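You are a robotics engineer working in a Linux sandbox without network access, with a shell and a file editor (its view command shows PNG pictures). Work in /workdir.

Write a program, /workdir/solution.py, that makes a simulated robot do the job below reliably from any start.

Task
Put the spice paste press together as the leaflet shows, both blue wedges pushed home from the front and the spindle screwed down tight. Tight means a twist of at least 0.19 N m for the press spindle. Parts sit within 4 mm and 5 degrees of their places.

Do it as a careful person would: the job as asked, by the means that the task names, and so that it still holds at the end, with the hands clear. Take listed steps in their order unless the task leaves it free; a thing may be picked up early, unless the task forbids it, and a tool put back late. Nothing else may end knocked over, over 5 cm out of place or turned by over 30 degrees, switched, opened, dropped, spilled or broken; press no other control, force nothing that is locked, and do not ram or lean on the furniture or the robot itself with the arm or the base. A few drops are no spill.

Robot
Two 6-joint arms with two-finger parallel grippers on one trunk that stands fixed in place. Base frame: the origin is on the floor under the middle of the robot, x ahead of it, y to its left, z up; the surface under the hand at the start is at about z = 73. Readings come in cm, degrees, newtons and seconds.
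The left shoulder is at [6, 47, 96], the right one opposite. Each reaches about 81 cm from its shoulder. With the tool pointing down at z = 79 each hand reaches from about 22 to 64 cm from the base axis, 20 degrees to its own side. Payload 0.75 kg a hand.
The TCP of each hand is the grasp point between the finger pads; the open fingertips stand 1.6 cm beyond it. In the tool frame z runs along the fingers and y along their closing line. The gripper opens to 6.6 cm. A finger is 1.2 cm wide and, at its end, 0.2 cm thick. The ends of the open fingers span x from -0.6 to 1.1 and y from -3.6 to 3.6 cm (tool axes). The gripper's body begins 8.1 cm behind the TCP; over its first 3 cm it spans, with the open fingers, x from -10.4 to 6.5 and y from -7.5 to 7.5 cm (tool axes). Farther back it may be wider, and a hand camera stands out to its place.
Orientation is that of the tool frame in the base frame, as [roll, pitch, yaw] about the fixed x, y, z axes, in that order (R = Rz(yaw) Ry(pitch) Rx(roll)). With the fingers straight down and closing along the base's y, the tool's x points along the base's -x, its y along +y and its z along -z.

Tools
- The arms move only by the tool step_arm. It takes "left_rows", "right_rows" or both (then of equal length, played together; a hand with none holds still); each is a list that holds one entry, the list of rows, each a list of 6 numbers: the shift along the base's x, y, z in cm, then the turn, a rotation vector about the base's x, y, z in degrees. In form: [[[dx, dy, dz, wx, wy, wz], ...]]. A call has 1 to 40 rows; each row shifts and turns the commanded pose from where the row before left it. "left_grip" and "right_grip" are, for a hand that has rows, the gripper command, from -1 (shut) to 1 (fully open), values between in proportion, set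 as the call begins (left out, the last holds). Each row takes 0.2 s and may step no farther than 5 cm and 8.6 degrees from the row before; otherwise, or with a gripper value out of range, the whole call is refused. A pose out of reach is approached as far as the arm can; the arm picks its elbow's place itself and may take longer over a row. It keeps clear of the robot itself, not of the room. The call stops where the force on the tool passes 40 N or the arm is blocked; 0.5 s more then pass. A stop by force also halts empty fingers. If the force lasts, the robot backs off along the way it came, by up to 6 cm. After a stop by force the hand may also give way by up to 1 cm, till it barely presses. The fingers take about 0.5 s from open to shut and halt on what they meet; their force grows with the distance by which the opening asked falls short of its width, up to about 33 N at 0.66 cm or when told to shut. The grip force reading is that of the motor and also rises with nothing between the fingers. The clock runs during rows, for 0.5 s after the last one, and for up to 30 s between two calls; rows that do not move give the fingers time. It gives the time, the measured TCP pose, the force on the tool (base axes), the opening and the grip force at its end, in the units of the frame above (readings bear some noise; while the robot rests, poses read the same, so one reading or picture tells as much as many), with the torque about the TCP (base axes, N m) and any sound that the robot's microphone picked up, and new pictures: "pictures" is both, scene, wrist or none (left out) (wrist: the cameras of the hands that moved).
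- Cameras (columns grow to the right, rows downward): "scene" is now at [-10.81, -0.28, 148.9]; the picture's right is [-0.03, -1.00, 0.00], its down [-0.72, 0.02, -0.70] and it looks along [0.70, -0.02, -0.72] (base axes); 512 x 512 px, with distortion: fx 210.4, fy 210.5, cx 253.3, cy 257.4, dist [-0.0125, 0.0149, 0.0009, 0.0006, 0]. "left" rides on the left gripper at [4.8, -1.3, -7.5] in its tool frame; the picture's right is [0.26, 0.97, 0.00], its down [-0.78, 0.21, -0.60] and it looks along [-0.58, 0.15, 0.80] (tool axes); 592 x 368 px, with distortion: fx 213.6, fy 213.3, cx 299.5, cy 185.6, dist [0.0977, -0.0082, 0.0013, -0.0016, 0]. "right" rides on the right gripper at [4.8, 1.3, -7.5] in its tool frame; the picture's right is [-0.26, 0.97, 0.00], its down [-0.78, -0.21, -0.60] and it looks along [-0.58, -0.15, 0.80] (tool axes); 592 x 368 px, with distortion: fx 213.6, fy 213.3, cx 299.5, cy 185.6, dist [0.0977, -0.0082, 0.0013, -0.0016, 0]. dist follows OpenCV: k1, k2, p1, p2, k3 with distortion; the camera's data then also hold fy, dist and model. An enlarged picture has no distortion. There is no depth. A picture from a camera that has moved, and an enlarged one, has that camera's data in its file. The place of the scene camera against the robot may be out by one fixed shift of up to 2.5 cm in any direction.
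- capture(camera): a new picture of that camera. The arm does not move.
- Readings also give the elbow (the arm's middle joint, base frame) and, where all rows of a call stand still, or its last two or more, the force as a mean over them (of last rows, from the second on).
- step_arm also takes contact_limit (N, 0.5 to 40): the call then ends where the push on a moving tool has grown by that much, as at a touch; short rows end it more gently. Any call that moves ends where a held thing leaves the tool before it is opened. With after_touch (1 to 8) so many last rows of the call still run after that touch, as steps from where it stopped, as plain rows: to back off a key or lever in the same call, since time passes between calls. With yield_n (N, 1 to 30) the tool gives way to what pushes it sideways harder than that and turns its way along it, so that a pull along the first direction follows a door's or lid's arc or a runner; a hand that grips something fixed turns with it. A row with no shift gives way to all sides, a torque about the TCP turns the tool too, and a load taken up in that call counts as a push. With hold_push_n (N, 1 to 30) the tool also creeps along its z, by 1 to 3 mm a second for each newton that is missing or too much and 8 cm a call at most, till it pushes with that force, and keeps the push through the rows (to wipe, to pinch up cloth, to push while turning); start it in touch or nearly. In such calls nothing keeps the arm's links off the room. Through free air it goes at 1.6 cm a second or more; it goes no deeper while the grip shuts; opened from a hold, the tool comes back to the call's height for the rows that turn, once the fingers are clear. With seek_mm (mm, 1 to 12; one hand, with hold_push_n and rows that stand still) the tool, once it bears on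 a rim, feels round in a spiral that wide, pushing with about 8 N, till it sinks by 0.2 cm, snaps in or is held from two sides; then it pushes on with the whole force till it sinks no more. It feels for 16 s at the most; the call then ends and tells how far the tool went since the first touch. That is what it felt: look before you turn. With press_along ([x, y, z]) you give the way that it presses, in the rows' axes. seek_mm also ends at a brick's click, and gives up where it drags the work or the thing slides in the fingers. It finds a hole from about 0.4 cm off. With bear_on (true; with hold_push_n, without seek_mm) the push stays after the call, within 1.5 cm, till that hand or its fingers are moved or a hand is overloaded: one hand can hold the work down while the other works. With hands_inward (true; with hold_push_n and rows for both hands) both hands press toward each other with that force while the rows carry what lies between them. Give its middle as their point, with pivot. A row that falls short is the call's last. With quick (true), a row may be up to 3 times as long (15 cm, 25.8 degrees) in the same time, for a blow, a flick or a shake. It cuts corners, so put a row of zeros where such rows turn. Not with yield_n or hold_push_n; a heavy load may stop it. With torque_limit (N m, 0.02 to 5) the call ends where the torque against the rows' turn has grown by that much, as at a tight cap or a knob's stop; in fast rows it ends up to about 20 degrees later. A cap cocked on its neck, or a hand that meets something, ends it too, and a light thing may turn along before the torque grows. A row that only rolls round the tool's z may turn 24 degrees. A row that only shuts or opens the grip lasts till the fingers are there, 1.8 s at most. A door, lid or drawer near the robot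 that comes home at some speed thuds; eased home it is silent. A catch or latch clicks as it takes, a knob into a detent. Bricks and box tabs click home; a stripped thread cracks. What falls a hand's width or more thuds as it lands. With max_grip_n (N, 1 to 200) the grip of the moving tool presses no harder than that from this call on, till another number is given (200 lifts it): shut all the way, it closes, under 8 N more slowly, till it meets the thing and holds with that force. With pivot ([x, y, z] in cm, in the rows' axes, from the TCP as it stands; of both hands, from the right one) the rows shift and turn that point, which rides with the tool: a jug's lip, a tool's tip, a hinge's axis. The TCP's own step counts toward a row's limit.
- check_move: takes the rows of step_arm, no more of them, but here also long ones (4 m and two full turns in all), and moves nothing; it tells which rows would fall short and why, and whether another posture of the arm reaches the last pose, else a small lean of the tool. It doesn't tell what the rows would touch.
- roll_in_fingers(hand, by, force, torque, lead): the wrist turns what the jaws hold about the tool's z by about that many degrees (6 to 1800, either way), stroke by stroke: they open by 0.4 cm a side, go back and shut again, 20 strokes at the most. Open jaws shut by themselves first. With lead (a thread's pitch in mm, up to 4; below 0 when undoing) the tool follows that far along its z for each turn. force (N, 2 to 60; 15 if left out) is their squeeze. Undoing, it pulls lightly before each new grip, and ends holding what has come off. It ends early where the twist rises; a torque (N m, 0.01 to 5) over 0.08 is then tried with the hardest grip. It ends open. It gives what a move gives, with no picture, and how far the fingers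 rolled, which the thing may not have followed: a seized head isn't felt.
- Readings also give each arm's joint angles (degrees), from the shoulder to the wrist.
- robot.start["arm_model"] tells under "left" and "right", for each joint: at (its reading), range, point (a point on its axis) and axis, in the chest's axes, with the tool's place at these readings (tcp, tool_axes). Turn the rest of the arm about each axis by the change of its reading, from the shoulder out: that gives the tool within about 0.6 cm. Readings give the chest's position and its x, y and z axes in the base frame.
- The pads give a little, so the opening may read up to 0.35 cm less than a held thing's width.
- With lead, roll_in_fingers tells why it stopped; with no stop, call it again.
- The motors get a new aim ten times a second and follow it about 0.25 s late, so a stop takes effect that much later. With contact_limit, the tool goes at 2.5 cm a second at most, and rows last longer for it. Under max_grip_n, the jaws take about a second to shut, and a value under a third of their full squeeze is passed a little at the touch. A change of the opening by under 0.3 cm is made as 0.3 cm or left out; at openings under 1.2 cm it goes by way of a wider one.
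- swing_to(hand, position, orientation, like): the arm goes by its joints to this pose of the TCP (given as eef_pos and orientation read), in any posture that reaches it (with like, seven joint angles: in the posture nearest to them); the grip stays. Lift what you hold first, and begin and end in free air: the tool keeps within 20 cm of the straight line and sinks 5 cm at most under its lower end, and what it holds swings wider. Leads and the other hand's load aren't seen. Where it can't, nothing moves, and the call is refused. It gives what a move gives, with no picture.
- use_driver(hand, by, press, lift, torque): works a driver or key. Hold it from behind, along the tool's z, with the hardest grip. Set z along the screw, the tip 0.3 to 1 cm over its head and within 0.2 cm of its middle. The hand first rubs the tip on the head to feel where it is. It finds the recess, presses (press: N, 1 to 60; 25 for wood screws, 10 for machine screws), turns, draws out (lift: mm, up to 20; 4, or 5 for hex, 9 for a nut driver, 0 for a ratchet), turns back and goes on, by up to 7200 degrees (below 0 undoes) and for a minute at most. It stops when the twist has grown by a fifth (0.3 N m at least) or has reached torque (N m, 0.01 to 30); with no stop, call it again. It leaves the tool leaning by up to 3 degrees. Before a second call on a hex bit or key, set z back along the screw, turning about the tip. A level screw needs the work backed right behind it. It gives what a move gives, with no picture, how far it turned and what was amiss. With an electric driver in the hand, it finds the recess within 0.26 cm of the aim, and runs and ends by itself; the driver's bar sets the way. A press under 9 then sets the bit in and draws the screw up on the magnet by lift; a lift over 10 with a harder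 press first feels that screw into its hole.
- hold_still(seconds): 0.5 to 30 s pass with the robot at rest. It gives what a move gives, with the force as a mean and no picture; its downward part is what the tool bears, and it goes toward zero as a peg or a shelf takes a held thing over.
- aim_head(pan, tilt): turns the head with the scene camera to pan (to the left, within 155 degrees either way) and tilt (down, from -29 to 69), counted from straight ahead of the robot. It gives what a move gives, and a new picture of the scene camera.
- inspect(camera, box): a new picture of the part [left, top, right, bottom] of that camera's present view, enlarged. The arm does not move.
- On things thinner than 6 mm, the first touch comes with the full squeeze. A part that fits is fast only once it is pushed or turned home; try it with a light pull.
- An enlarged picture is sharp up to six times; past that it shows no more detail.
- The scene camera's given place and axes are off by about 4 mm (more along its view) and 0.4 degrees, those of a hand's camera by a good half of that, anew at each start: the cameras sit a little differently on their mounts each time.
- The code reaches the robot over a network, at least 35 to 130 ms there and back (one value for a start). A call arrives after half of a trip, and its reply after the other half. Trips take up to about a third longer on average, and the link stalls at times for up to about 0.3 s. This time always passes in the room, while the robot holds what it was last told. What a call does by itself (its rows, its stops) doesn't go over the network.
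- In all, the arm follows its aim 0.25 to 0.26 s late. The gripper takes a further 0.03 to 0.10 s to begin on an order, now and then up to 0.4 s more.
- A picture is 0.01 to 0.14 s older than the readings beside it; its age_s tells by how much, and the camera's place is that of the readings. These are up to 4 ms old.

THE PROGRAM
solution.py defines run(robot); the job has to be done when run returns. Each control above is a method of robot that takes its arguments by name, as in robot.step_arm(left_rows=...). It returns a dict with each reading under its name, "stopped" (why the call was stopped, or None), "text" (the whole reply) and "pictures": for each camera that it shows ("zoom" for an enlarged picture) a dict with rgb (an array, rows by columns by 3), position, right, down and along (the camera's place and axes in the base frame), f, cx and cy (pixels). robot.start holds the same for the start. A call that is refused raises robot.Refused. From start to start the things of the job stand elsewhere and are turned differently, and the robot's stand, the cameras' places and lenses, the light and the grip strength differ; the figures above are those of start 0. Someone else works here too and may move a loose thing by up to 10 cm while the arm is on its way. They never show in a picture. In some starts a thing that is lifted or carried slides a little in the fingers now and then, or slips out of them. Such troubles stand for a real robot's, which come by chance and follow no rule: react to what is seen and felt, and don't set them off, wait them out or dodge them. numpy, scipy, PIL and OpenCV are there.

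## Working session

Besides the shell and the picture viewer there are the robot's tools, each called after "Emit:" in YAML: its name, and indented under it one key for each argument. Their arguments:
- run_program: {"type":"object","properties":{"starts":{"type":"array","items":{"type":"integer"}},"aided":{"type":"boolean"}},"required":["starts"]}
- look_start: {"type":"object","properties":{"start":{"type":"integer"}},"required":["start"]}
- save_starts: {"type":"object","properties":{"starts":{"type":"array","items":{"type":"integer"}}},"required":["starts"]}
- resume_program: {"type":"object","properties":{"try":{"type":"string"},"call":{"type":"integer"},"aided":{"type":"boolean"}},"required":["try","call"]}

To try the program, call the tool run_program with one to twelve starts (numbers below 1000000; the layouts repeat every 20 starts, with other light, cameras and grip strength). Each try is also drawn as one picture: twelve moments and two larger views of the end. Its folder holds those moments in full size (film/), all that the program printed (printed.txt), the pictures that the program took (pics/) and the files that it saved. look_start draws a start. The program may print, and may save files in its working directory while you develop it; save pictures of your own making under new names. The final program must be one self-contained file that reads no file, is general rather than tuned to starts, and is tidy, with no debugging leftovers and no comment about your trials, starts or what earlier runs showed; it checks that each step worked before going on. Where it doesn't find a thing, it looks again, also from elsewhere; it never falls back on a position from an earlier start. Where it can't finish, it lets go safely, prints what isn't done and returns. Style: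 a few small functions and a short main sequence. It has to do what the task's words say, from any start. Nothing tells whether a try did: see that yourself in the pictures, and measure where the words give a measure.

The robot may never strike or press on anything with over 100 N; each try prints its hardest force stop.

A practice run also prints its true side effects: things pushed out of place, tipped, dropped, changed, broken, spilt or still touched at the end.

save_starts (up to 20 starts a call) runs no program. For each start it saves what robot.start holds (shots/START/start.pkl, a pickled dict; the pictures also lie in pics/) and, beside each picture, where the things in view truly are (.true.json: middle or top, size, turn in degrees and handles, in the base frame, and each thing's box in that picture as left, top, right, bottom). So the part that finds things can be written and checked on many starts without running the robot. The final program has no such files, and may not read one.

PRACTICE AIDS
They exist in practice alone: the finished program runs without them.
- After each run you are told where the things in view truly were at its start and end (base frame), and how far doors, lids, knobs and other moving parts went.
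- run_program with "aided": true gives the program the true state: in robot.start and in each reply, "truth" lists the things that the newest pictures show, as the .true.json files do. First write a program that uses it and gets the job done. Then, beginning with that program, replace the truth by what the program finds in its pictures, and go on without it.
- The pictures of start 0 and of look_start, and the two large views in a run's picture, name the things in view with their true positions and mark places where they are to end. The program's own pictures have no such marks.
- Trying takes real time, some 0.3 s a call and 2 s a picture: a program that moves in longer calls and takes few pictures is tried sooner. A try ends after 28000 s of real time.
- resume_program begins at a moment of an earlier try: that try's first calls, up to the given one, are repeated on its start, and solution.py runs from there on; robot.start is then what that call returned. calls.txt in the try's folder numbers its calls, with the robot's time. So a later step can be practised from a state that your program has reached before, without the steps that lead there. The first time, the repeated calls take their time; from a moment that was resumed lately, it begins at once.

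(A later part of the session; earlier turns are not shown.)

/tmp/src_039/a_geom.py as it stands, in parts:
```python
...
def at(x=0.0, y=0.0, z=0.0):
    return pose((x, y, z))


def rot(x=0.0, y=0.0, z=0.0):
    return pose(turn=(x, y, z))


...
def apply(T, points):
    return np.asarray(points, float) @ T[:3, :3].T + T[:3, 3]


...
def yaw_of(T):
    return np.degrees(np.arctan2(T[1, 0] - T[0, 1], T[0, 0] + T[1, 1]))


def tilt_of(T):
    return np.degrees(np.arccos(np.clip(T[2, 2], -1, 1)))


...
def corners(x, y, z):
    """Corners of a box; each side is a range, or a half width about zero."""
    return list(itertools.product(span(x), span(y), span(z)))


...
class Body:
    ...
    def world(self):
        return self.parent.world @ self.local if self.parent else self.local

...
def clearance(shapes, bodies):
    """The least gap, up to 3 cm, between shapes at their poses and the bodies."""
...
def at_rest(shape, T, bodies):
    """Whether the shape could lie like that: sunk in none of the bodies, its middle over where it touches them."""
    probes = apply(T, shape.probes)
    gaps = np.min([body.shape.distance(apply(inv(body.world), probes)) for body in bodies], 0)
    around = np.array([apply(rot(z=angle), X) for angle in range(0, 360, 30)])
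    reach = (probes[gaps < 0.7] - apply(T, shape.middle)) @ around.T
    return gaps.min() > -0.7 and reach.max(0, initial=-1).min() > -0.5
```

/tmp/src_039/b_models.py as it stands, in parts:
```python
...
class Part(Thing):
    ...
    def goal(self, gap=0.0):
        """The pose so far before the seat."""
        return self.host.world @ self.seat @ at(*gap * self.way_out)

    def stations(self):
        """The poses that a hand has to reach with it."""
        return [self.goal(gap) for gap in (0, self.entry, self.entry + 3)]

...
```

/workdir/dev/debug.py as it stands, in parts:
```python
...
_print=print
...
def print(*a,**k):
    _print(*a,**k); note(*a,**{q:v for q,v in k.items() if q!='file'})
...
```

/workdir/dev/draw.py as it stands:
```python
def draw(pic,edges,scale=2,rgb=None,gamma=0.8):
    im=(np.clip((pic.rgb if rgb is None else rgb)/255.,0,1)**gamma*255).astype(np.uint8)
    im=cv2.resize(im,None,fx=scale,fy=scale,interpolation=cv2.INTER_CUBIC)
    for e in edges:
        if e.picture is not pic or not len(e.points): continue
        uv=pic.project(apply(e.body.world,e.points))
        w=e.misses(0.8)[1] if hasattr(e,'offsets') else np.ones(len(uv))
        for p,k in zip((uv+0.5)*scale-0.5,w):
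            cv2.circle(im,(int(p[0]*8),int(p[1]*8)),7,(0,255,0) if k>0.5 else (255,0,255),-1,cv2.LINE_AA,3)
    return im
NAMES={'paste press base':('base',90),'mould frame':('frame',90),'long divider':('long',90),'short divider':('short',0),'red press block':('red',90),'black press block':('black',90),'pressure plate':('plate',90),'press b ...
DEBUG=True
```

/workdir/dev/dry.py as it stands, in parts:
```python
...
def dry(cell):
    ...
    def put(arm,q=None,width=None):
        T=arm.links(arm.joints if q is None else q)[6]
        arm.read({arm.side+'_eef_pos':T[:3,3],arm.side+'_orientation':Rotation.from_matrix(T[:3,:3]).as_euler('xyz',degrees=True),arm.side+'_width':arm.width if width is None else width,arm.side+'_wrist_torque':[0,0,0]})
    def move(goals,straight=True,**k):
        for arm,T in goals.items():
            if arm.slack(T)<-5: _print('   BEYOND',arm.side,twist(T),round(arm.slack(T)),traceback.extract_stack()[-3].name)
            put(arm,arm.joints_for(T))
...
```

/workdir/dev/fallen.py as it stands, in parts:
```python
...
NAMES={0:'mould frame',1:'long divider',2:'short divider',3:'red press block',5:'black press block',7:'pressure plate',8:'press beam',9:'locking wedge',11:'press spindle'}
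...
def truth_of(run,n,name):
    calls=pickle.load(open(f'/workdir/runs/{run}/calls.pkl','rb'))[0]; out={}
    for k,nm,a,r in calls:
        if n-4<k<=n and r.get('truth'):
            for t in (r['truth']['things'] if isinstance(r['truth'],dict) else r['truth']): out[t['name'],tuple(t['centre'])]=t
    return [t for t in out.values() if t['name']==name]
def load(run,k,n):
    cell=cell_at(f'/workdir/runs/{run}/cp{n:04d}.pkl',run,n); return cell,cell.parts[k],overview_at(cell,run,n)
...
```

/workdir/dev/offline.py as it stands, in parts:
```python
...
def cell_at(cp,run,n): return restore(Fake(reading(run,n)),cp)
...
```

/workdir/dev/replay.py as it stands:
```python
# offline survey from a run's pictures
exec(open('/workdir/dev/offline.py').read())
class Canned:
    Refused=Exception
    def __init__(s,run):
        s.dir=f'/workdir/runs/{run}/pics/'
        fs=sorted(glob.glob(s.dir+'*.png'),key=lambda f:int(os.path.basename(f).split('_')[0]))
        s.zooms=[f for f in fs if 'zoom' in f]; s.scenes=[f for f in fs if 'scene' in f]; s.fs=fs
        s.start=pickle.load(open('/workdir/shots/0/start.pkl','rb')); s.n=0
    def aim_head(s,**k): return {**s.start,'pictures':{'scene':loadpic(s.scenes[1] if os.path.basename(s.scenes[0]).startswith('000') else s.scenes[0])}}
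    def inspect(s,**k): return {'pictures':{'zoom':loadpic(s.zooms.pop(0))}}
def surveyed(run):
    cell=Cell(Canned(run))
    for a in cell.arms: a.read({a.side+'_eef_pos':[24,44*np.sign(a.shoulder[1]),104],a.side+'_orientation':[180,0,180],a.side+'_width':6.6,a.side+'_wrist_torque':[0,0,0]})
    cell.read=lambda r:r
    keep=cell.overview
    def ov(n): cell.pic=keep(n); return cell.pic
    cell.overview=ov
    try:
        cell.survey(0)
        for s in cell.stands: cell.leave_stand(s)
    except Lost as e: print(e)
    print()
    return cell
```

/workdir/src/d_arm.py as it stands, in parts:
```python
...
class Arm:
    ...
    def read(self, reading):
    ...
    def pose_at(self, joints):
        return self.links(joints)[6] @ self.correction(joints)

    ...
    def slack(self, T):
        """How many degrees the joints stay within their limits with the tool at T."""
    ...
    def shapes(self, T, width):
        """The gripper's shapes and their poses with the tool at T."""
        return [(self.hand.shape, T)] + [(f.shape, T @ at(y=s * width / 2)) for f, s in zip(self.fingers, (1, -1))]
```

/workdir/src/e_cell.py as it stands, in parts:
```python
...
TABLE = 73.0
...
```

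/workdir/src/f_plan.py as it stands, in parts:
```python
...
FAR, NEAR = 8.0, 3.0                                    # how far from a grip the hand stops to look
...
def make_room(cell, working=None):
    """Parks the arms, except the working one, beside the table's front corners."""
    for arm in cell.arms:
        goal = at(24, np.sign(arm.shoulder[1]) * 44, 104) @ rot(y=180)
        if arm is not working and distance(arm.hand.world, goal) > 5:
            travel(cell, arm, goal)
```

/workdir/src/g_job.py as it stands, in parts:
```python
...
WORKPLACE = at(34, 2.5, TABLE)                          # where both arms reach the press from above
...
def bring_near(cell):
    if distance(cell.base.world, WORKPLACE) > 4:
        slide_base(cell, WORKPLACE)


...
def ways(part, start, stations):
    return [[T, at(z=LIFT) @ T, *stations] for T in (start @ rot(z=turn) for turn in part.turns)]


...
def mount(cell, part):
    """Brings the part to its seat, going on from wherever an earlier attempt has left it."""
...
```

```bash
cd /workdir; for s in 10 13 17 18 19 14 12; do echo "== $s"; grep -n -A3 "  search .*divider" runs/040_start$s/log.txt | cut -c1-170 | head -14; grep "== failed.*divider" runs/040_start$s/log.txt; done; cat > /tmp/d1.py <<'E'
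exec(open('/workdir/dev/srch.py').read())
import collections
def why(cell, arm, thing, G, width, stations, spare=0):
    tools = [T @ G for T in stations] + [stations[0] @ G @ at(z=-FAR)]
    leans = [180 - tilt_of(T) for T in tools]
    if max(leans)>=72: return 'lean%d'%np.argmax(leans)
    for k,T in enumerate(tools):
        if arm.slack(T)<spare*(2<=k<len(stations)): return 'slack%d'%k
    riders = cell.riders(thing)
    if clearance(arm.shapes(thing.world @ G, width + 1.2), riders) < 0.05: return 'self'
    others = [body for body in cell.limits + cell.things if body not in riders]
    gs=[(clearance(arm.shapes(T, width + 1.2), [b]),b.name,k) for k,T in enumerate(tools) for b in others]
    g=min(gs)
    if g[0]<=0.15: return 'gap %s %d'%g[1:]
    return 'ok'
import sys
for run,n,k in [('040_start18',None,2),('040_start13',None,1),('040_start10',None,1),('040_start17',None,1),('040_start19',None,1)]:
    n=int(re.findall(r'== failed \w+ divider: call (\d+)',open(f'/workdir/runs/{run}/log.txt').read())[0])
    cell=cell_at(f'/workdir/runs/{run}/cp{n:04d}.pkl',run,n); part=cell.parts[k]
    print(run,n,part in cell.things,apply(part.world,part.shape.middle),'tilt',tilt_of(part.world),part.world[:3,:3].T, truth_of(run,n,NAMES[k])[:1])
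    c=collections.Counter()
    for arm in cell.arms:
      for i,(G,w) in enumerate(part.rough_holds):
        for way in ways(part,part.world,[]):
            c[arm.side,i>=len(part.holds),why(cell,arm,part,G,w,way)]+=1
    print({k:v for k,v in c.items() if 'lean' not in k[2]})
E
python3 /tmp/d1.py
```

```text
== 10
71:  search long divider call 177 at [70.93 21.05 74.75]
72-     1.16 [71.34 21.65 74.83] tilt 131 [(1.37, 0.7, 133), (0.96, 0.56, 95)]
73-     1.16 [71.33 21.3  74.81] tilt 129 [(1.29, 0.56, 92), (1.02, 0.54, 91)]
74-     1.12 [70.87 21.56 75.13] tilt 127 [(1.34, 0.52, 93), (0.91, 0.5, 91)]
--
76:  search long divider call 180 at [53.46 43.79 75.63]
77-     1.39 [53.96 44.1  76.77] tilt 138 [(1.43, 0.78, 115), (1.35, 0.76, 108)]
78-     1.33 [53.78 43.2  76.92] tilt 140 [(1.31, 0.72, 120), (1.36, 0.77, 102)]
79-     1.33 [53.8  43.25 76.91] tilt 140 [(1.36, 0.74, 122), (1.31, 0.75, 114)]
--
88:  search long divider call 209 at [53.06 43.57 76.08]
89-     1.36 [54.26 43.56 76.42] tilt 139 [(1.37, 0.75, 123), (1.35, 0.77, 75)]
90-     1.36 [54.25 43.56 76.44] tilt 139 [(1.36, 0.75, 124), (1.36, 0.77, 75)]
91-     1.33 [55.32 44.98 75.32] tilt 138 [(1.41, 0.78, 101), (1.25, 0.71, 62)]
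== failed long divider: call 209 t=769s
== 13
62:  search long divider call 147 at [72.89 12.16 74.51]
63-     1.20 [72.19 13.68 75.17] tilt 131 [(1.42, 0.75, 68), (0.98, 0.53, 94)]
64-     1.14 [71.96 12.   74.96] tilt 142 [(1.48, 0.73, 126), (0.81, 0.34, 59)]
65-     1.13 [72.8  11.99 74.54] tilt 133 [(1.4, 0.61, 82), (0.86, 0.4, 83)]
--
118:  search long divider call 248 at [45.66 17.88 73.45]
119-     1.42 [45.28 17.76 73.98] tilt 91 [(1.54, 0.76, 200), (1.3, 0.79, 146)]
120-     1.42 [45.28 17.75 73.97] tilt 90 [(1.54, 0.75, 202), (1.3, 0.79, 148)]
121-     1.42 [45.28 17.76 73.97] tilt 91 [(1.54, 0.76, 204), (1.3, 0.79, 146)]
--
198:  search long divider call 404 at [45.64 17.87 73.48]
199-     1.44 [45.27 17.75 73.98] tilt 91 [(1.55, 0.77, 204), (1.33, 0.8, 147)]
200-     1.44 [45.27 17.75 73.98] tilt 91 [(1.55, 0.77, 204), (1.33, 0.8, 147)]
201-     1.44 [45.27 17.75 73.98] tilt 91 [(1.55, 0.76, 205), (1.33, 0.8, 146)]
== failed long divider: call 160 t=496s
== 17
54:  search long divider call 119 at [76.27 36.   74.05]
55-     1.38 [77.26 33.63 73.22] tilt 133 [(1.58, 0.77, 99), (1.18, 0.64, 101)]
56-     1.38 [77.46 34.77 73.06] tilt 133 [(1.57, 0.77, 99), (1.18, 0.67, 98)]
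57-     1.36 [77.41 37.18 73.1 ] tilt 133 [(1.56, 0.76, 101), (1.17, 0.65, 93)]
--
153:  search long divider call 295 at [76.22 36.15 74.08]
154-     1.41 [77.45 33.51 73.07] tilt 134 [(1.6, 0.77, 95), (1.21, 0.66, 97)]
155-     1.37 [77.41 36.99 73.1 ] tilt 133 [(1.55, 0.76, 101), (1.18, 0.65, 98)]
156-     1.36 [76.7  41.16 73.69] tilt 132 [(1.57, 0.76, 103), (1.14, 0.6, 100)]
--
234:  search long divider call 444 at [76.27 37.78 74.05]
235-     1.39 [77.37 43.46 73.13] tilt 134 [(1.57, 0.76, 104), (1.21, 0.67, 97)]
236-     1.38 [77.49 36.66 73.04] tilt 133 [(1.58, 0.76, 98), (1.18, 0.66, 94)]
237-     1.37 [77.46 40.33 73.07] tilt 134 [(1.57, 0.76, 102), (1.17, 0.64, 101)]
== failed long divider: call 119 t=406s
== 18
81:  search short divider call 166 at [74.19 44.75 73.52]
82-     0.98 [73.83 40.51 73.97] tilt 146 [(0.92, 0.52, 121), (1.05, 0.58, 54)]
83-     0.98 [74.77 44.17 74.42] tilt 39 [(0.97, 0.57, 112), (1.0, 0.51, 53)]
84-     0.96 [74.93 44.19 74.27] tilt 39 [(0.96, 0.52, 80), (0.96, 0.49, 50)]
--
86:  search short divider call 169 at [73.59 13.03 74.04]
87-     1.12 [74.39 16.68 75.18] tilt 137 [(1.24, 0.63, 110), (0.99, 0.57, 75)]
88-     1.11 [73.52 16.94 76.31] tilt 100 [(1.17, 0.64, 126), (1.06, 0.6, 74)]
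89-     1.11 [76.84 16.7  74.31] tilt 131 [(1.11, 0.69, 63), (1.11, 0.68, 65)]
--
101:  search short divider call 195 at [73.47 12.96 74.18]
102-     1.12 [75.03 16.57 76.1 ] tilt 138 [(1.17, 0.63, 96), (1.07, 0.63, 46)]
103-     1.10 [73.3  16.62 76.49] tilt 101 [(1.2, 0.66, 124), (1.01, 0.57, 77)]
104-     1.10 [76.88 16.98 76.72] tilt 17 [(1.1, 0.61, 141), (1.09, 0.66, 69)]
== failed short divider: call 169 t=495s
== 19
69:  search long divider call 167 at [71.43 15.53 74.69]
70-     1.12 [73.08 15.58 74.86] tilt 49 [(1.27, 0.56, 133), (0.98, 0.59, 100)]
71-     1.11 [70.75 15.48 75.79] tilt 129 [(1.3, 0.66, 132), (0.91, 0.51, 96)]
72-     1.09 [71.75 16.45 76.45] tilt 81 [(1.18, 0.66, 151), (1.01, 0.56, 112)]
--
74:  search long divider call 170 at [54.47 36.43 75.21]
75-     1.22 [55.64 37.23 74.66] tilt 118 [(1.4, 0.74, 187), (1.05, 0.63, 116)]
76-     1.16 [55.67 37.24 74.63] tilt 62 [(1.34, 0.7, 186), (0.97, 0.62, 124)]
77-     1.05 [52.14 36.31 77.46] tilt 140 [(1.23, 0.67, 123), (0.87, 0.59, 82)]
--
173:  search long divider call 352 at [56.08 37.47 74.18]
174-     1.26 [55.26 37.16 74.89] tilt 113 [(1.38, 0.72, 189), (1.13, 0.64, 129)]
175-     1.24 [55.52 37.13 74.84] tilt 119 [(1.43, 0.77, 184), (1.06, 0.58, 131)]
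176-     1.19 [55.25 37.17 74.91] tilt 67 [(1.32, 0.69, 188), (1.06, 0.63, 133)]
== failed long divider: call 170 t=560s
== 14
55:  search long divider call 124 at [61.6  37.16 74.52]
56-     1.35 [60.89 36.81 75.04] tilt 178 [(1.36, 0.78, 131), (1.34, 0.75, 86)]
57-     1.35 [60.91 36.82 75.04] tilt 178 [(1.36, 0.78, 130), (1.34, 0.75, 84)]
58-     1.34 [60.9  36.81 75.03] tilt 178 [(1.35, 0.77, 131), (1.34, 0.74, 88)]
--
104:  search long divider call 209 at [61.58 37.16 74.55]
105-     1.33 [60.79 36.78 75.08] tilt 178 [(1.35, 0.76, 135), (1.3, 0.73, 91)]
106-     1.32 [60.8  36.77 75.06] tilt 178 [(1.35, 0.76, 133), (1.29, 0.72, 91)]
107-     1.31 [60.79 36.77 75.09] tilt 178 [(1.33, 0.75, 136), (1.29, 0.72, 90)]
--
187:  search long divider call 367 at [60.76 36.75 75.22]
188-     1.28 [61.48 36.53 76.13] tilt 137 [(1.34, 0.75, 116), (1.22, 0.67, 114)]
189-     1.27 [61.51 36.54 76.11] tilt 137 [(1.34, 0.75, 116), (1.2, 0.66, 113)]
190-     1.27 [61.42 36.5  76.18] tilt 137 [(1.34, 0.74, 116), (1.2, 0.66, 116)]
== failed long divider: call 124 t=431s
== 12
78:  search short divider call 168 at [48.07 37.38 75.31]
79-     1.38 [48.85 37.22 75.86] tilt 39 [(1.39, 0.73, 87), (1.36, 0.74, 51)]
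80-     1.32 [47.75 37.83 77.18] tilt 39 [(1.37, 0.71, 94), (1.28, 0.7, 50)]
81-     1.29 [48.85 37.23 75.85] tilt 141 [(1.35, 0.72, 95), (1.24, 0.71, 56)]
--
92:  search short divider call 205 at [49.31 37.45 75.16]
93-     1.38 [50.21 37.32 75.79] tilt 42 [(1.37, 0.72, 87), (1.4, 0.76, 50)]
94-     1.29 [49.03 37.29 75.47] tilt 1 [(1.29, 0.7, 111), (1.29, 0.73, 67)]
95-     1.28 [50.13 37.29 75.86] tilt 140 [(1.31, 0.71, 91), (1.24, 0.7, 55)]
--
108:  search short divider call 244 at [72.03 16.83 74.43]
109-     1.14 [72.42 16.89 74.09] tilt 53 [(1.4, 0.76, 65), (0.88, 0.39, 56)]
110-     1.14 [75.88 16.55 73.52] tilt 47 [(1.09, 0.7, 61), (1.18, 0.7, 70)]
111-     1.08 [74.61 17.59 74.61] tilt 52 [(1.08, 0.66, 70), (1.08, 0.62, 64)]
040_start18 169 True [76.84 16.7  74.31] tilt 131.08998973123602 [[-0.14  0.98  0.11]
 [ 0.67  0.01  0.74]
 [ 0.73  0.18 -0.66]] [{'name': 'short divider', 'centre': [37.6, 34.2, 73.2], 'size': [9.5, 0.4, 3.4], 'yaw': -42.0, 'tilt': 90, 'foot_top_z': [73.0, 73.4]}]
{('left', False, 'slack0'): 136, ('left', True, 'slack0'): 272, ('right', False, 'slack0'): 136, ('right', True, 'slack0'): 272}
040_start13 160 True [72.74 11.81 74.2 ] tilt 132.13829256863102 [[ 0.67  0.    0.74]
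 [ 0.04 -1.   -0.03]
 [ 0.74  0.05 -0.67]] [{'name': 'long divider', 'centre': [45.4, 16.9, 74.0], 'size': [14.1, 0.4, 3.4], 'yaw': -9.0, 'tilt': 91, 'foot_top_z': [73.0, 75.0]}]
{('left', False, 'slack0'): 136, ('left', True, 'slack0'): 272, ('right', False, 'slack0'): 136, ('right', True, 'slack0'): 272}
040_start10 209 True [55.32 44.98 75.32] tilt 138.22260335600473 [[-0.76  0.04 -0.65]
 [ 0.17  0.98 -0.13]
 [ 0.63 -0.21 -0.75]] [{'name': 'long divider', 'centre': [53.9, 42.6, 76.7], 'size': [14.1, 0.4, 3.4], 'yaw': -93.0, 'tilt': 0, 'foot_top_z': [75.0, 78.4]}]
{('left', False, 'slack1'): 24, ('left', False, 'gap table 0'): 38, ('left', False, 'gap short divider 0'): 24, ('left', False, 'slack0'): 40, ('left', False, 'self'): 18, ('left', True, 'slack0'): 256, ('right', False, 'slack0'): 144, ('right', True, 'slack0'): 256}
040_start17 119 True [76.23 32.93 74.28] tilt 138.19611223402393 [[-0.75 -0.01 -0.67]
 [-0.05  1.    0.04]
 [ 0.66  0.07 -0.75]] [{'name': 'long divider', 'centre': [51.9, 19.4, 75.5], 'size': [14.1, 0.4, 3.4], 'yaw': -90.0, 'tilt': 0, 'foot_top_z': [73.8, 77.2]}]
{('left', False, 'slack0'): 144, ('left', True, 'slack0'): 256, ('right', False, 'slack0'): 144, ('right', True, 'slack0'): 256}
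040_start19 170 True [55.64 37.23 74.66] tilt 118.29069069102184 [[-0.47 -0.   -0.88]
 [-0.    1.    0.  ]
 [ 0.88  0.   -0.47]] [{'name': 'long divider', 'centre': [56.4, 37.6, 74.8], 'size': [14.1, 0.4, 3.4], 'yaw': -90.0, 'tilt': 118, 'foot_top_z': [73.8, 75.8]}]
{('left', False, 'gap table 0'): 72, ('left', False, 'slack0'): 16, ('left', False, 'self'): 16, ('left', True, 'slack0'): 304, ('right', False, 'slack0'): 104, ('right', True, 'slack0'): 304}
```

```bash
cd /workdir; cat dev/dry.py; grep -n "search short divider" -A1 runs/040_start18/log.txt | cut -c1-150; grep -n "search spindle" -A2 runs/040_start15/log.txt | cut -c1-150; ls runs/040_start18/cp* | tr '\n' ' ' | sed 's/runs.040_start18.//g'
```

```text
# kinematic dry run of the whole job: hands go exactly where they are told; pictures always agree
exec(open('/workdir/dev/replay.py').read())
QUIET=lambda *a,**k:None
def dry(cell):
    g=globals()
    def put(arm,q=None,width=None):
        T=arm.links(arm.joints if q is None else q)[6]
        arm.read({arm.side+'_eef_pos':T[:3,3],arm.side+'_orientation':Rotation.from_matrix(T[:3,:3]).as_euler('xyz',degrees=True),arm.side+'_width':arm.width if width is None else width,arm.side+'_wrist_torque':[0,0,0]})
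    def move(goals,straight=True,**k):
        for arm,T in goals.items():
            if arm.slack(T)<-5: _print('   BEYOND',arm.side,twist(T),round(arm.slack(T)),traceback.extract_stack()[-3].name)
            put(arm,arm.joints_for(T))
    def grip(ws):
        for arm,w in ws.items(): put(arm,width=min(w,OPEN) if w>0 else getattr(arm,'want',3.6)-0.1)
    cell.move,cell.grip=move,grip
    cell.look=lambda *a,**k:([],[]); cell.locate=lambda *a,**k:[]; cell.review=QUIET
    cell.robot.force=lambda a:0; cell.robot.truths={}
    g['agreement']=lambda *a:1.0; g['checkpoint']=QUIET
    if 'real_approach' not in g: g['real_approach']=approach
    def appr(cell,arm,thing,G,width): arm.want=width if width<OPEN else 3.65; real_approach(cell,arm,thing,G,width)
    g['approach']=appr
    def tight(cell,spindle):
        wb=lambda arm:min([KNOB@rot(z=t+90)@rot(y=180) for t in spindle.turns],key=lambda G:abs(arm.joints_for(spindle.world@G)[5]+STROKE))
        arm,G=easiest([(a,wb(a)) for a in cell.arms],spindle.world); _print('T',arm.side[0],round(arm.slack(spindle.world@G)),end=' ')
        make_room(cell,arm); approach(cell,arm,spindle,G,OPEN); withdraw(cell,[arm])
    g['tighten']=tight
    g['note']=lambda *a,**k:_print('P',a[1].split()[0][0],a[1].split(' z ')[1].split(' q ')[0],a[1].split(' q ')[1].split(']')[0],end=' ') if a[0]=='pinch' else None; g['print']=lambda *a,**k:_print(*a,**k) if 'Look' in str(a[0]) else None
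def whole(cell):
    dry(cell); home=cell.base.world
    for step,arg in [(mount,p) for p in cell.parts]+[(tighten,cell.parts[-1])]+[(slide_base,home)]+[(mount,p) for p in cell.parts[-3:-1]]:
        t=time.time()
        try: step(cell,arg)
        except Failed as e: _print('FAIL',getattr(arg,'name','home'),e); return
        if time.time()-t>25: _print('   slow',getattr(arg,'name','home'),round(time.time()-t))
    make_room(cell); _print('ok')
if __name__=='__main__': whole(surveyed(sys.argv[1]))
81:  search short divider call 166 at [74.19 44.75 73.52]
82-     0.98 [73.83 40.51 73.97] tilt 146 [(0.92, 0.52, 121), (1.05, 0.58, 54)]
--
86:  search short divider call 169 at [73.59 13.03 74.04]
87-     1.12 [74.39 16.68 75.18] tilt 137 [(1.24, 0.63, 110), (0.99, 0.57, 75)]
--
101:  search short divider call 195 at [73.47 12.96 74.18]
102-     1.12 [75.03 16.57 76.1 ] tilt 138 [(1.17, 0.63, 96), (1.07, 0.63, 46)]
--
303:  search short divider call 597 at [77.99 16.89 74.15]
304-     1.14 [76.43 16.77 75.37] tilt 132 [(1.28, 0.68, 77), (1.0, 0.56, 62)]
--
308:  search short divider call 600 at [38.72 33.91 72.82]
309-     1.33 [38.57 33.81 73.03] tilt 90 [(1.4, 0.83, 158), (1.27, 0.74, 109)]
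--
426:  search short divider call 842 at [38.72 33.91 72.82]
427-     1.35 [38.53 33.77 73.11] tilt 90 [(1.4, 0.83, 160), (1.3, 0.76, 108)]
--
466:  search short divider call 915 at [38.71 33.91 72.82]
467-     1.35 [38.54 33.78 73.09] tilt 90 [(1.4, 0.83, 158), (1.3, 0.76, 112)]
--
497:  search short divider call 971 at [38.71 33.9  72.82]
498-     1.35 [38.55 33.79 73.07] tilt 90 [(1.4, 0.83, 158), (1.3, 0.76, 111)]
--
529:  search short divider call 1027 at [77.98 16.84 74.13]
530-     1.13 [76.43 17.13 74.95] tilt 41 [(1.07, 0.58, 116), (1.19, 0.72, 39)]
--
561:  search short divider call 1090 at [38.72 33.91 72.82]
562-     1.35 [38.54 33.78 73.09] tilt 90 [(1.4, 0.83, 158), (1.3, 0.76, 114)]
415:  search spindle call 802 at [59.69  4.63 74.74]
416-     1.14 [59.63  4.77 76.06] tilt 179 [(1.14, 0.72, 134), (1.14, 0.69, 122)]
417-     1.14 [59.63  4.77 76.06] tilt 179 [(1.13, 0.72, 134), (1.14, 0.69, 121)]
cp0048.pkl cp0080.pkl cp0091.pkl cp0126.pkl cp0136.pkl cp0141.pkl cp0166.pkl cp0169.pkl cp0174.pkl cp0195.pkl cp0211.pkl cp0221.pkl cp0226.pkl cp0264.pkl cp0299.pkl cp0330.pkl cp0341.pkl cp0374.pkl cp0386.pkl cp0430.pkl cp0441.pkl cp0472.pkl cp0513.pkl cp0554.pkl cp0567.pkl cp0571.pkl cp0597.pkl cp0600.pkl cp0612.pkl cp0642.pkl cp0675.pkl cp0686.pkl cp0741.pkl cp0756.pkl cp0805.pkl cp0818.pkl cp0842.pkl cp0855.pkl cp0865.pkl cp0895.pkl cp0915.pkl cp0926.pkl cp0951.pkl cp0971.pkl cp0981.pkl cp1005.pkl cp1027.pkl cp1041.pkl cp1070.pkl cp1090.pkl cp1101.pkl cp1129.pkl 
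```

```bash
cd /workdir; cat dev/replay.py dev/dryall.sh dev/lib.py; cat > dev/whatif.py <<'E'
# kinematic dry run of mounting a part that has fallen in a random way
exec(open('/workdir/dev/dry.py').read().split("if __name__")[0])
import copy
def lay(cell,part,tiltaxis,tilt,xy,yaw):
    R=rot(z=yaw)@rot(*tiltaxis*tilt)
    T=at(*xy-apply(R,part.shape.middle)[:2],TABLE-apply(R,part.shape.corners)[:,2].min())@R
    others=[t for t in cell.things if t is not part]
    for rise in (0.02,0.82):
        if clearance([(part.shape,at(z=rise)@T)],others)>0 and at_rest(part.shape,at(z=rise)@T,[cell.table,*others]) and clearance([(part.shape,at(z=rise)@T)],[o for o in others if o.name!='board'])>0.7: return at(z=rise)@T
WAYS={1:[(Y,90),(Y,90),(Y,0)],2:[(X,90),(X,90),(X,0)],3:[(Y,90),(X,90),(X,0)],8:[(Y,90),(Y,180),(X,0)],9:[(X,90),(X,-90),(X,0)],11:[(Y,75),(Y,180),(Y,75)],0:[(X,0)],7:[(X,0)]}
def trial(run,k,seed,count):
    rng=np.random.default_rng(seed); out=[]
    cell=surveyed(run); dry(cell); bring_near(cell)
    for p in cell.parts[:k]: p.put(p.goal(),p.host)
    make_room(cell); part=cell.parts[k]; origin=part.world; park=[(a,a.reported,a.joints) for a in cell.arms]
    for n in range(count):
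        for a,T,q in park: a.held=None; cell.move({a:a.pose_at(q)})
        part.put(origin); T=None
        while T is None:
            axis,tilt=WAYS[k][n%len(WAYS[k])]
            xy=origin[:2,3]+rng.uniform(0,0.6)*(WORKPLACE[:2,3]-origin[:2,3])+rng.normal(0,3,2)
            T=lay(cell,part,axis,tilt,xy,yaw_of(origin)+rng.normal(0,35))
        part.put(T); t=time.time()
        try: mount(cell,part); r='ok'
        except Failed as e: r=str(e)[:34]
        _print(f'{run[-2:]} {part.name[:6]} tilt {tilt} at {xy.round()} yaw {yaw_of(T):.0f}: {r} {time.time()-t:.0f}s',flush=True)
if __name__=='__main__':
    for run in sys.argv[3:]: trial(run,int(sys.argv[1]),len(run)+int(run[-2:]),int(sys.argv[2]))
E
(python3 dev/whatif.py 1 4 039_start40 039_start43 039_start46 > /tmp/w1.txt 2>&1 & python3 dev/whatif.py 2 4 039_start41 039_start44 039_start47 > /tmp/w2.txt 2>&1; wait); cat /tmp/w1.txt /tmp/w2.txt
```

```text
# offline survey from a run's pictures
exec(open('/workdir/dev/offline.py').read())
class Canned:
    Refused=Exception
    def __init__(s,run):
        s.dir=f'/workdir/runs/{run}/pics/'
        fs=sorted(glob.glob(s.dir+'*.png'),key=lambda f:int(os.path.basename(f).split('_')[0]))
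        s.zooms=[f for f in fs if 'zoom' in f]; s.scenes=[f for f in fs if 'scene' in f]; s.fs=fs
        s.start=pickle.load(open('/workdir/shots/0/start.pkl','rb')); s.n=0
    def aim_head(s,**k): return {**s.start,'pictures':{'scene':loadpic(s.scenes[1] if os.path.basename(s.scenes[0]).startswith('000') else s.scenes[0])}}
    def inspect(s,**k): return {'pictures':{'zoom':loadpic(s.zooms.pop(0))}}
def surveyed(run):
    cell=Cell(Canned(run))
    for a in cell.arms: a.read({a.side+'_eef_pos':[24,44*np.sign(a.shoulder[1]),104],a.side+'_orientation':[180,0,180],a.side+'_width':6.6,a.side+'_wrist_torque':[0,0,0]})
    cell.read=lambda r:r
    keep=cell.overview
    def ov(n): cell.pic=keep(n); return cell.pic
    cell.overview=ov
    try:
        cell.survey(0)
        for s in cell.stands: cell.leave_stand(s)
    except Lost as e: print(e)
    print()
    return cell
cd /workdir; mkdir -p /tmp/pl; (for r in 035_start2{0,1,2,3,4,5,6,7,8,9} 036_start3{0,1,2,3,4,5,6,7,8,9}; do echo $r; done) | xargs -P2 -I{} sh -c 'OMP_NUM_THREADS=1 python3 dev/dry.py {} > /tmp/pl/{}.txt 2>&1'; for f in /tmp/pl/03[56]*; do echo $(basename $f) $(tail -n +2 $f | cut -c1-330); done
import sys,pickle,json,time,glob,os
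sys.path.insert(0,'/workdir/dev')
for f in sorted(glob.glob('/workdir/src/*.py')): exec(compile(open(f).read(),f,'exec'))
from mont import mont
np.set_printoptions(precision=2,suppress=True,linewidth=170)
exec(open('/workdir/dev/draw.py').read())
base 1.2 board 1.55 board 1.55 mould 1.32 spind 1.31 beam 1.41 red b 1.34 red b 1.29 black 1.3 black 1.24 wedge 1.48 wedge 1.48 press 1.14 long  1.25 short 1.17 
40 long d tilt 90 at [46. 27.] yaw 10: ok 3s
40 long d tilt 90 at [43. 17.] yaw 0: ok 3s
40 long d tilt 0 at [59. 34.] yaw -12: ok 0s
40 long d tilt 90 at [46. 12.] yaw 28: ok 3s
Traceback (most recent call last):
  File "/workdir/dev/whatif.py", line 28, in <module>
    for run in sys.argv[3:]: trial(run,int(sys.argv[1]),len(run)+int(run[-2:]),int(sys.argv[2]))
                             ~~~~~^^^^^^^^^^^^^^^^^^^^^^^^^^^^^^^^^^^^^^^^^^^^^^^^^^^^^^^^^^^^^^
  File "/workdir/dev/whatif.py", line 13, in trial
    cell=surveyed(run); dry(cell); bring_near(cell)
  File "<string>", line 23, in surveyed
  File "<string>", line 27, in <lambda>
IndexError: tuple index out of range
base 1.21 board 1.57 board 1.55 mould 1.28 spind 1.35 beam 1.36 red b 1.35 red b 1.27 black 1.33 black 1.31 wedge 1.46 wedge 1.44 press 1.23 long  1.28 short 1.07 
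41 short  tilt 90 at [46. 24.] yaw 96: ok 3s
41 short  tilt 90 at [40. 23.] yaw 103: ok 3s
41 short  tilt 0 at [39. 23.] yaw 89: ok 1s
41 short  tilt 90 at [42. 26.] yaw 98: ok 3s
Traceback (most recent call last):
  File "/workdir/dev/whatif.py", line 28, in <module>
    for run in sys.argv[3:]: trial(run,int(sys.argv[1]),len(run)+int(run[-2:]),int(sys.argv[2]))
                             ~~~~~^^^^^^^^^^^^^^^^^^^^^^^^^^^^^^^^^^^^^^^^^^^^^^^^^^^^^^^^^^^^^^
  File "/workdir/dev/whatif.py", line 13, in trial
    cell=surveyed(run); dry(cell); bring_near(cell)
  File "<string>", line 23, in surveyed
  File "<string>", line 27, in <lambda>
IndexError: tuple index out of range
```

```bash
cd /workdir; cp -r src /tmp/src_040; sed -i "s/if a\[0\]=='pinch' else None/if a and a[0]=='pinch' else None/" dev/dry.py; sed -i "s/    cell=surveyed(run); dry(cell); bring_near(cell)/    globals()['note']=globals()['print']=QUIET; globals()['agreement']=AGREE; cell=surveyed(run); dry(cell); globals()['note']=QUIET; bring_near(cell)/; s/^import copy/AGREE=agreement/" dev/whatif.py
cat > /tmp/e.py <<'E'
exec(open('/workdir/dev/offline.py').read())
import re
for run in ('040_start10','040_start11','040_start12','040_start13','040_start17','040_start19'):
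    n=int(re.findall(r'== done .*: call (\d+)',open(f'/workdir/runs/{run}/log.txt').read())[0])
    cell=cell_at(f'/workdir/runs/{run}/cp{n:04d}.pkl',run,n)
    print(run,[(b.world[:2,3].round(1),round(yaw_of(b.world))) for b in cell.boards],cell.limits[-1].shape.corners[:,0].min(),cell.home[:2,3], max(p.world[0,3] for p in cell.parts))
E
python3 /tmp/e.py; grep -n "not back\|FAILED" -B6 runs/040_start11/log.txt | cut -c1-220 | tail -20; grep -n "FAILED back" -B14 runs/040_start13/log.txt | cut -c1-200; grep -n "not back" -B40 runs/040_start13/log.txt | grep -v look@ | cut -c1-200 | tail -14
```

```text
040_start10 [(array([ 56.1, -23.4]), -2), (array([56.5, 37.1]), 0)] 72.15094059938797 [50.86  7.52] 64.79606439004691
040_start11 [(array([62.3, 32.1]), 0), (array([ 61.3, -29.3]), -7)] 78.56798531148071 [56.19  2.63] 69.91162282939092
040_start12 [(array([57.2, 31.6]), 0), (array([ 57. , -27.5]), 0)] 72.70542719628723 [51.1   2.06] 65.40467784622467
040_start13 [(array([57.8, 27.4]), 1), (array([ 58. , -34.8]), -1)] 73.76300791143424 [52.13 -2.12] 66.59086277293005
040_start17 [(array([62.2, 30.7]), 0), (array([ 61.4, -32.9]), -8)] 78.7621233543593 [56.33  1.21] 69.86739905785399
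040_start19 [(array([ 57.1, -28. ]), 0), (array([57.2, 31.1]), 0)] 72.66475220355615 [51.23  1.52] 65.64471422732318
467-tight True -0.70 -0.68 == done spindle: call 944 t=2643s
468-   truth base [33.2, 1.4] -7; moufra 0.0 -0.0 78.2 y0 t0; londiv 0.0 -0.0 78.2 y0 t0; shodiv 0.1 0.0 78.2 y0 t0; redblo 2.2 3.4 78.8 y0 t0; redblo -2.2 3.4 78.8 y0 t0; blablo 2.3 -3.3 78.8 y1 t0; blablo -2.3 -3.3 78.
469-grip base left at [0.   9.87 4.92] x [ 0.    0.38 -0.92] z [ 0.   -0.92 -0.38] q [ -30.   44.  115. -103.   62.  160.] [-18.  66.  60. -80.  64. 122.] cost 4.21
470-grip base left at [0.   9.87 4.92] x [ 0.    0.38 -0.92] z [ 0.   -0.92 -0.38] q [ -30.   44.  115. -103.   62.  160.] [-20.  59.  75. -85.  62. 131.] cost 3.55
471-grip base left at [0.   9.87 4.92] x [ 0.    0.38 -0.92] z [ 0.   -0.92 -0.38] q [ -30.   44.  115. -103.   62.  160.] [-22.  54.  87. -89.  62. 139.] cost 3.45
472-grip base left at [0.   9.87 4.92] x [ 0.    0.38 -0.92] z [ 0.   -0.92 -0.38] q [ -30.   44.  115. -103.   62.  160.] [-24.  50.  98. -93.  61. 147.] cost 3.45
473:The press is not back where it stood: no way was found to hold the base.
527-grip base right at [ 0.   -9.87  4.92] x [ 0.   -0.38 -0.92] z [ 0.    0.92 -0.38] q [  35.   41.  125.  123.   60. -164.] [  32.   41.  128.  120.   61. -166.] cost 4.02
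531-slid [(array([-0.32,  0.91,  0.63,  0.23, -0.21,  0.96]), 2.61, array([  7. ,  16.9, -15.2]))]
532-  base off [-0.15  1.97 -0.    0.   -0.   -0.65]
533-grip base right at [ 0.   -9.87  4.92] x [ 0.   -0.38 -0.92] z [ 0.    0.92 -0.38] q [  35.   41.  126.  124.   59. -165.] [  32.   41.  128.  122.   61. -166.] cost 4.14
537-slid [(array([-0.27,  0.82,  0.47,  0.23, -0.19,  0.58]), 2.59, array([  7.2,  16.6, -15.5]))]
538-  base off [-0.14  1.68 -0.   -0.   -0.   -0.55]
539-grip base left at [0.   9.87 4.92] x [ 0.    0.38 -0.92] z [ 0.   -0.92 -0.38] q [ -36.   44.  115. -106.   60.  157.] [-27.  61.  70. -83.  58. 124.] cost 3.96
540-grip base right at [ 0.   -9.87  4.92] x [ 0.   -0.38 -0.92] z [ 0.    0.92 -0.38] q [  36.   41.  127.  125.   60. -166.] [  19.   56.   81.   88.   60. -130.] cost 4.25
547-slid [(array([-1.44, -0.76,  0.1 ,  0.42,  0.39, -2.48]), 2.49, array([-26. ,  15.7,  15.9])), (array([-0.9 ,  0.35,  0.01, -0.3 ,  0.84,  1.51]), 2.59, array([-17.4,  -6.4,   8.5]))]
548-slid [(array([-1.45, -0.75,  0.1 ,  0.5 ,  0.46, -2.78]), 2.49, array([-19.1,  10.9,  12.1])), (array([-0.91,  0.35,  0.02, -0.18,  0.91,  1.6 ]), 2.59, array([-14.9,  -6.3,   9.4]))]
549-slid [(array([-1.43, -0.75,  0.1 ,  0.3 ,  0.45, -2.88]), 2.48, array([-26.9,  15.5,  16.2])), (array([-0.9 ,  0.34,  0.  , -0.07,  0.97,  1.68]), 2.59, array([-14.4,  -4.9,   8.3]))]
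550-slid [(array([-1.44, -0.73,  0.09,  0.3 ,  0.45, -2.88]), 2.48, array([-13.2,   9.3,  10.9])), (array([-0.91,  0.35,  0.03, -0.18,  0.94,  1.59]), 2.59, array([-7.2, -4.2,  1.4]))]
551-  base off [-1.18 -0.11 -0.    0.   -0.    1.19]
552:The press is not back where it stood: the base could not be moved.
```

```bash
cd /workdir; python3 -c "
import pickle
s=pickle.load(open('shots/0/start.pkl','rb')); print(s['arm_model']['left']['range'])"; grep -o "truth base [^;]*" runs/040_start11/log.txt | uniq | tr '\n' ' '
```

```text
[[-175.0, 175.0], [-104.0, 70.0], [0.0, 0.0], [2.0, 178.0], [-175.0, 175.0], [-105.0, 126.0], [-175.0, 175.0]]
truth base [34.4, 2.0] 0 truth base [33.2, 1.4] -7 
```

```bash
cd /workdir; grep -n "truth base\|stroke\|feel\|Looking\|DROP" runs/040_start11/log.txt | cut -c1-90 | tail -52 | awk '{printf "%s | ", $0} END {print ""}' | sed 's/  */ /g'; for r in runs/039_start4? runs/040_start1?; do echo -n "$(basename $r): "; grep -A1 "^tight" $r/log.txt | grep -o "truth base [^;]*" | tr '\n' ' '; grep -c "feel" $r/log.txt; done
```

```text
129: truth base [33.2, 1.4] -7; moufra 0.0 -0.0 78.2 y0 t0; londiv 0.0 -0.0 78.2 y0 t0; | 137: truth base [33.2, 1.4] -7; moufra 0.0 -0.0 78.2 y0 t0; londiv 0.0 -0.0 78.2 y0 t0; | 154: truth base [33.2, 1.4] -7; moufra 0.0 -0.0 78.2 y0 t0; londiv -0.1 -0.0 78.2 y1 t0; | 162: truth base [33.2, 1.4] -7; moufra 0.0 -0.0 78.2 y0 t0; londiv -0.1 -0.0 78.2 y1 t0; | 179: truth base [33.2, 1.4] -7; moufra 0.0 -0.0 78.2 y0 t0; londiv 0.0 -0.0 78.2 y0 t0; | 185:DROP black block from 3.9 call 349 | 186:Looking again: injected drop | 188: truth base [33.2, 1.4] -7; moufra 0.0 -0.0 78.2 y0 t0; londiv 0.0 -0.0 78.2 y0 t0; | 201: truth base [33.2, 1.4] -7; moufra 0.0 -0.0 78.2 y0 t0; londiv 0.0 -0.0 78.2 y0 t0; | 220: truth base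 [33.2, 1.4] -7; moufra 0.0 -0.0 78.2 y0 t0; londiv 0.0 -0.0 78.2 y0 t0; | 228: truth base [33.2, 1.4] -7; moufra 0.0 -0.0 78.2 y0 t0; londiv 0.0 -0.0 78.2 y0 t0; | 247: truth base [33.2, 1.4] -7; moufra 0.0 -0.0 78.2 y0 t0; londiv 0.0 -0.0 78.2 y0 t0; | 254:DROP pressure plate from 3.2 call 476 | 255:Looking again: injected drop | 257: truth base [33.2, 1.4] -7; moufra 0.0 -0.0 78.2 y0 t0; londiv 0.0 -0.0 78.2 y0 t0; | 279: truth base [33.2, 1.4] -7; moufra 0.0 -0.0 78.2 y0 t0; londiv 0.0 -0.0 78.2 y0 t0; | 300: truth base [33.2, 1.4] -7; moufra 0.0 -0.0 78.2 y0 t0; londiv 0.0 -0.0 78.2 y0 t0; | 308: truth base [33.2, 1.4] -7; moufra 0.0 -0.0 78.2 y0 t0; londiv 0.0 -0.0 78.2 y0 t0; | 334: truth base [33.2, 1.4] -7; moufra 0.0 -0.0 78.2 y0 t0; londiv 0.0 -0.0 78.2 y0 t0; | 342: truth base [33.2, 1.4] -7; moufra 0.0 -0.0 78.2 y0 t0; londiv 0.0 -0.0 78.2 y0 t0; | 365: truth base [33.2, 1.4] -7; moufra 0.0 -0.0 78.2 y0 t0; londiv 0.0 -0.0 78.2 y0 t0; | 373: truth base [33.2, 1.4] -7; moufra 0.0 -0.0 78.2 y0 t0; londiv 0.0 -0.0 78.2 y0 t0; | 396: truth base [33.2, 1.4] -7; moufra 0.0 -0.0 78.2 y0 t0; londiv 0.0 -0.0 78.2 y0 t0; | 404: truth base [33.2, 1.4] -7; moufra 0.0 -0.0 78.2 y0 t0; londiv 0.0 -0.0 78.2 y0 t0; | 405:DROP spindle from 10.6 call 779 | 407:Looking again: injected drop | 409: truth base [33.2, 1.4] -7; moufra 0.0 -0.0 78.2 y0 t0; londiv 0.0 -0.0 78.2 y0 t0; | 422: truth base [33.2, 1.4] -7; moufra 0.0 -0.0 78.2 y0 t0; londiv 0.0 -0.0 78.2 y0 t0; | 437: truth base [33.2, 1.4] -7; moufra 0.0 -0.0 78.2 y0 t0; londiv 0.0 -0.0 78.2 y0 t0; | 441:stroke 267 4.22 0.04775996944224062 [ 0.03 0.01 0.09 0.05 0.01 92.28] | 443:stroke 239 4.18 0.057029011687609335 [ -0. -0. 0.05 0.09 -0.08 -145.78] | 445:stroke 240 4.22 0.10768049750239934 [ -0.01 -0.01 -0.14 -0.14 -0.14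 -25.54] | 447:stroke 240 4.18 0.11277864375520559 [-0.01 -0.03 -0.31 -0.26 0.16 94.67] | 449:stroke 240 4.14 0.13396799413758206 [ -0.02 -0.03 -0.54 -0. -0.51 -145.3 ] | 452: feel 90.6 0.03 4.25 | 453: feel 90.8 0.23 4.25 | 454: feel 90.8 0.38 4.25 | 455: feel 92.1 0.39 4.25 | 456: feel 93.1 0.40 4.25 | 457: feel 93.9 0.42 4.25 | 458: feel 94.7 0.41 4.25 | 459: feel 96.1 0.40 4.25 | 460: feel 96.9 0.45 4.25 | 461: feel 97.8 0.44 4.25 | 462: feel 98.7 0.43 4.25 | 463: feel 99.7 0.42 4.25 | 464: feel 99.8 0.71 4.25 | 465:stroke 215 4.25 0.7141411577281643 [-0.02 -0.04 -0.7 -0.43 -0.2 -0.65] | 468: truth base [33.2, 1.4] -7; moufra 0.0 -0.0 78.2 y0 t0; londiv 0.0 -0.0 78.2 y0 t0; | 475: truth base [33.2, 1.4] -7; moufra 0.0 -0.0 78.2 y0 t0; londiv 0.0 -0.0 78.2 y0 t0; | 483: truth base [33.2, 1.4] -7; moufra 0.0 -0.0 78.2 y0 t0; londiv 0.0 -0.0 78.2 y0 t0; | 491: truth base [33.2, 1.4] -7; moufra 0.0 -0.0 78.2 y0 t0; londiv 0.0 -0.0 78.2 y0 t0; | 
039_start40: 0
039_start41: 12
039_start42: 15
039_start43: 17
039_start44: 13
039_start45: 18
039_start46: 16
039_start47: 15
039_start48: 11
039_start49: 15
040_start10: truth base [34.4, 2.6] 0 13
040_start11: truth base [33.2, 1.4] -7 13
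040_start12: 0
040_start13: truth base [33.8, 0.9] -1 12
040_start14: truth base [32.9, 2.7] -1 9
040_start15: 0
040_start16: 0
040_start17: truth base [34.6, 3.1] 0 13
040_start18: 0
040_start19: truth base [34.6, 2.7] 0 14
```

```bash
cd /workdir; python3 - <<'E'
import glob,re
for r in sorted(glob.glob('runs/039_*')+glob.glob('runs/040_*')):
    L=open(r+'/log.txt').read().split('\n'); out=[]
    for i,l in enumerate(L):
        if 'base off' in l:
            s=[m for m in L[i-3:i] if m.startswith('slid')]
            n=s[-1].count('array([')//2 if s else 0
            v=[float(x) for x in l.split('[')[1].rstrip(']').split()]
            out.append(f"{n}:({v[0]:.1f},{v[1]:.1f},{v[5]:.0f})")
    print(r[-2:],' '.join(out))
E
```

```text
40 2:(-0.4,-0.4,0) 1:(-0.3,0.5,-0) 2:(-1.1,0.1,0)
41 2:(0.0,0.3,-1) 1:(-0.4,-0.4,-1) 1:(-0.7,1.0,0) 2:(-0.6,-0.1,-2)
42 2:(-0.5,-0.1,-0) 2:(-0.9,0.1,0)
43 2:(-0.8,0.2,-0) 1:(-0.4,0.7,1) 1:(-0.4,-0.4,1) 2:(-0.9,0.4,-1)
44 2:(-0.5,0.2,-0) 2:(-1.0,0.3,-1)
45 2:(-0.3,-0.2,-0) 2:(-0.9,0.4,-3)
46 2:(-0.4,0.0,-0) 2:(-0.9,0.2,-1)
47 2:(-0.5,-0.1,-1) 1:(-1.3,-0.6,-0) 1:(-0.5,0.4,-0) 2:(-0.9,-0.2,-0) 2:(-0.8,-0.1,0)
48 2:(-0.9,0.4,0) 2:(-0.7,0.1,0)
49 2:(-0.6,-0.1,0) 1:(-0.4,0.5,1) 1:(-0.6,-0.9,0) 2:(-0.9,0.1,-1)
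10 2:(-0.2,-0.3,-1) 1:(-0.5,0.5,1) 1:(-0.4,-0.5,0) 2:(-1.0,0.1,0)
11 2:(-0.4,0.2,-0)
12 2:(-0.3,-0.1,-0)
13 2:(-0.1,0.1,-0) 1:(-0.1,-0.9,-1) 1:(-0.4,2.5,-1) 1:(-0.2,2.1,-1) 1:(-0.1,2.0,-1) 1:(-0.1,1.7,-1) 2:(-1.2,-0.1,1)
14 2:(-0.2,-0.7,-1) 2:(-1.6,-0.1,0) 2:(-0.9,-0.0,0) 2:(-0.8,-0.0,0)
15 2:(-0.1,-0.1,-0)
16 2:(-0.1,-0.0,-0)
17 2:(-0.1,-0.2,-0) 2:(-0.8,0.2,-1)
18 2:(-0.7,-0.1,-0)
19 2:(-0.1,-0.3,0) 2:(-0.9,0.1,0)
```

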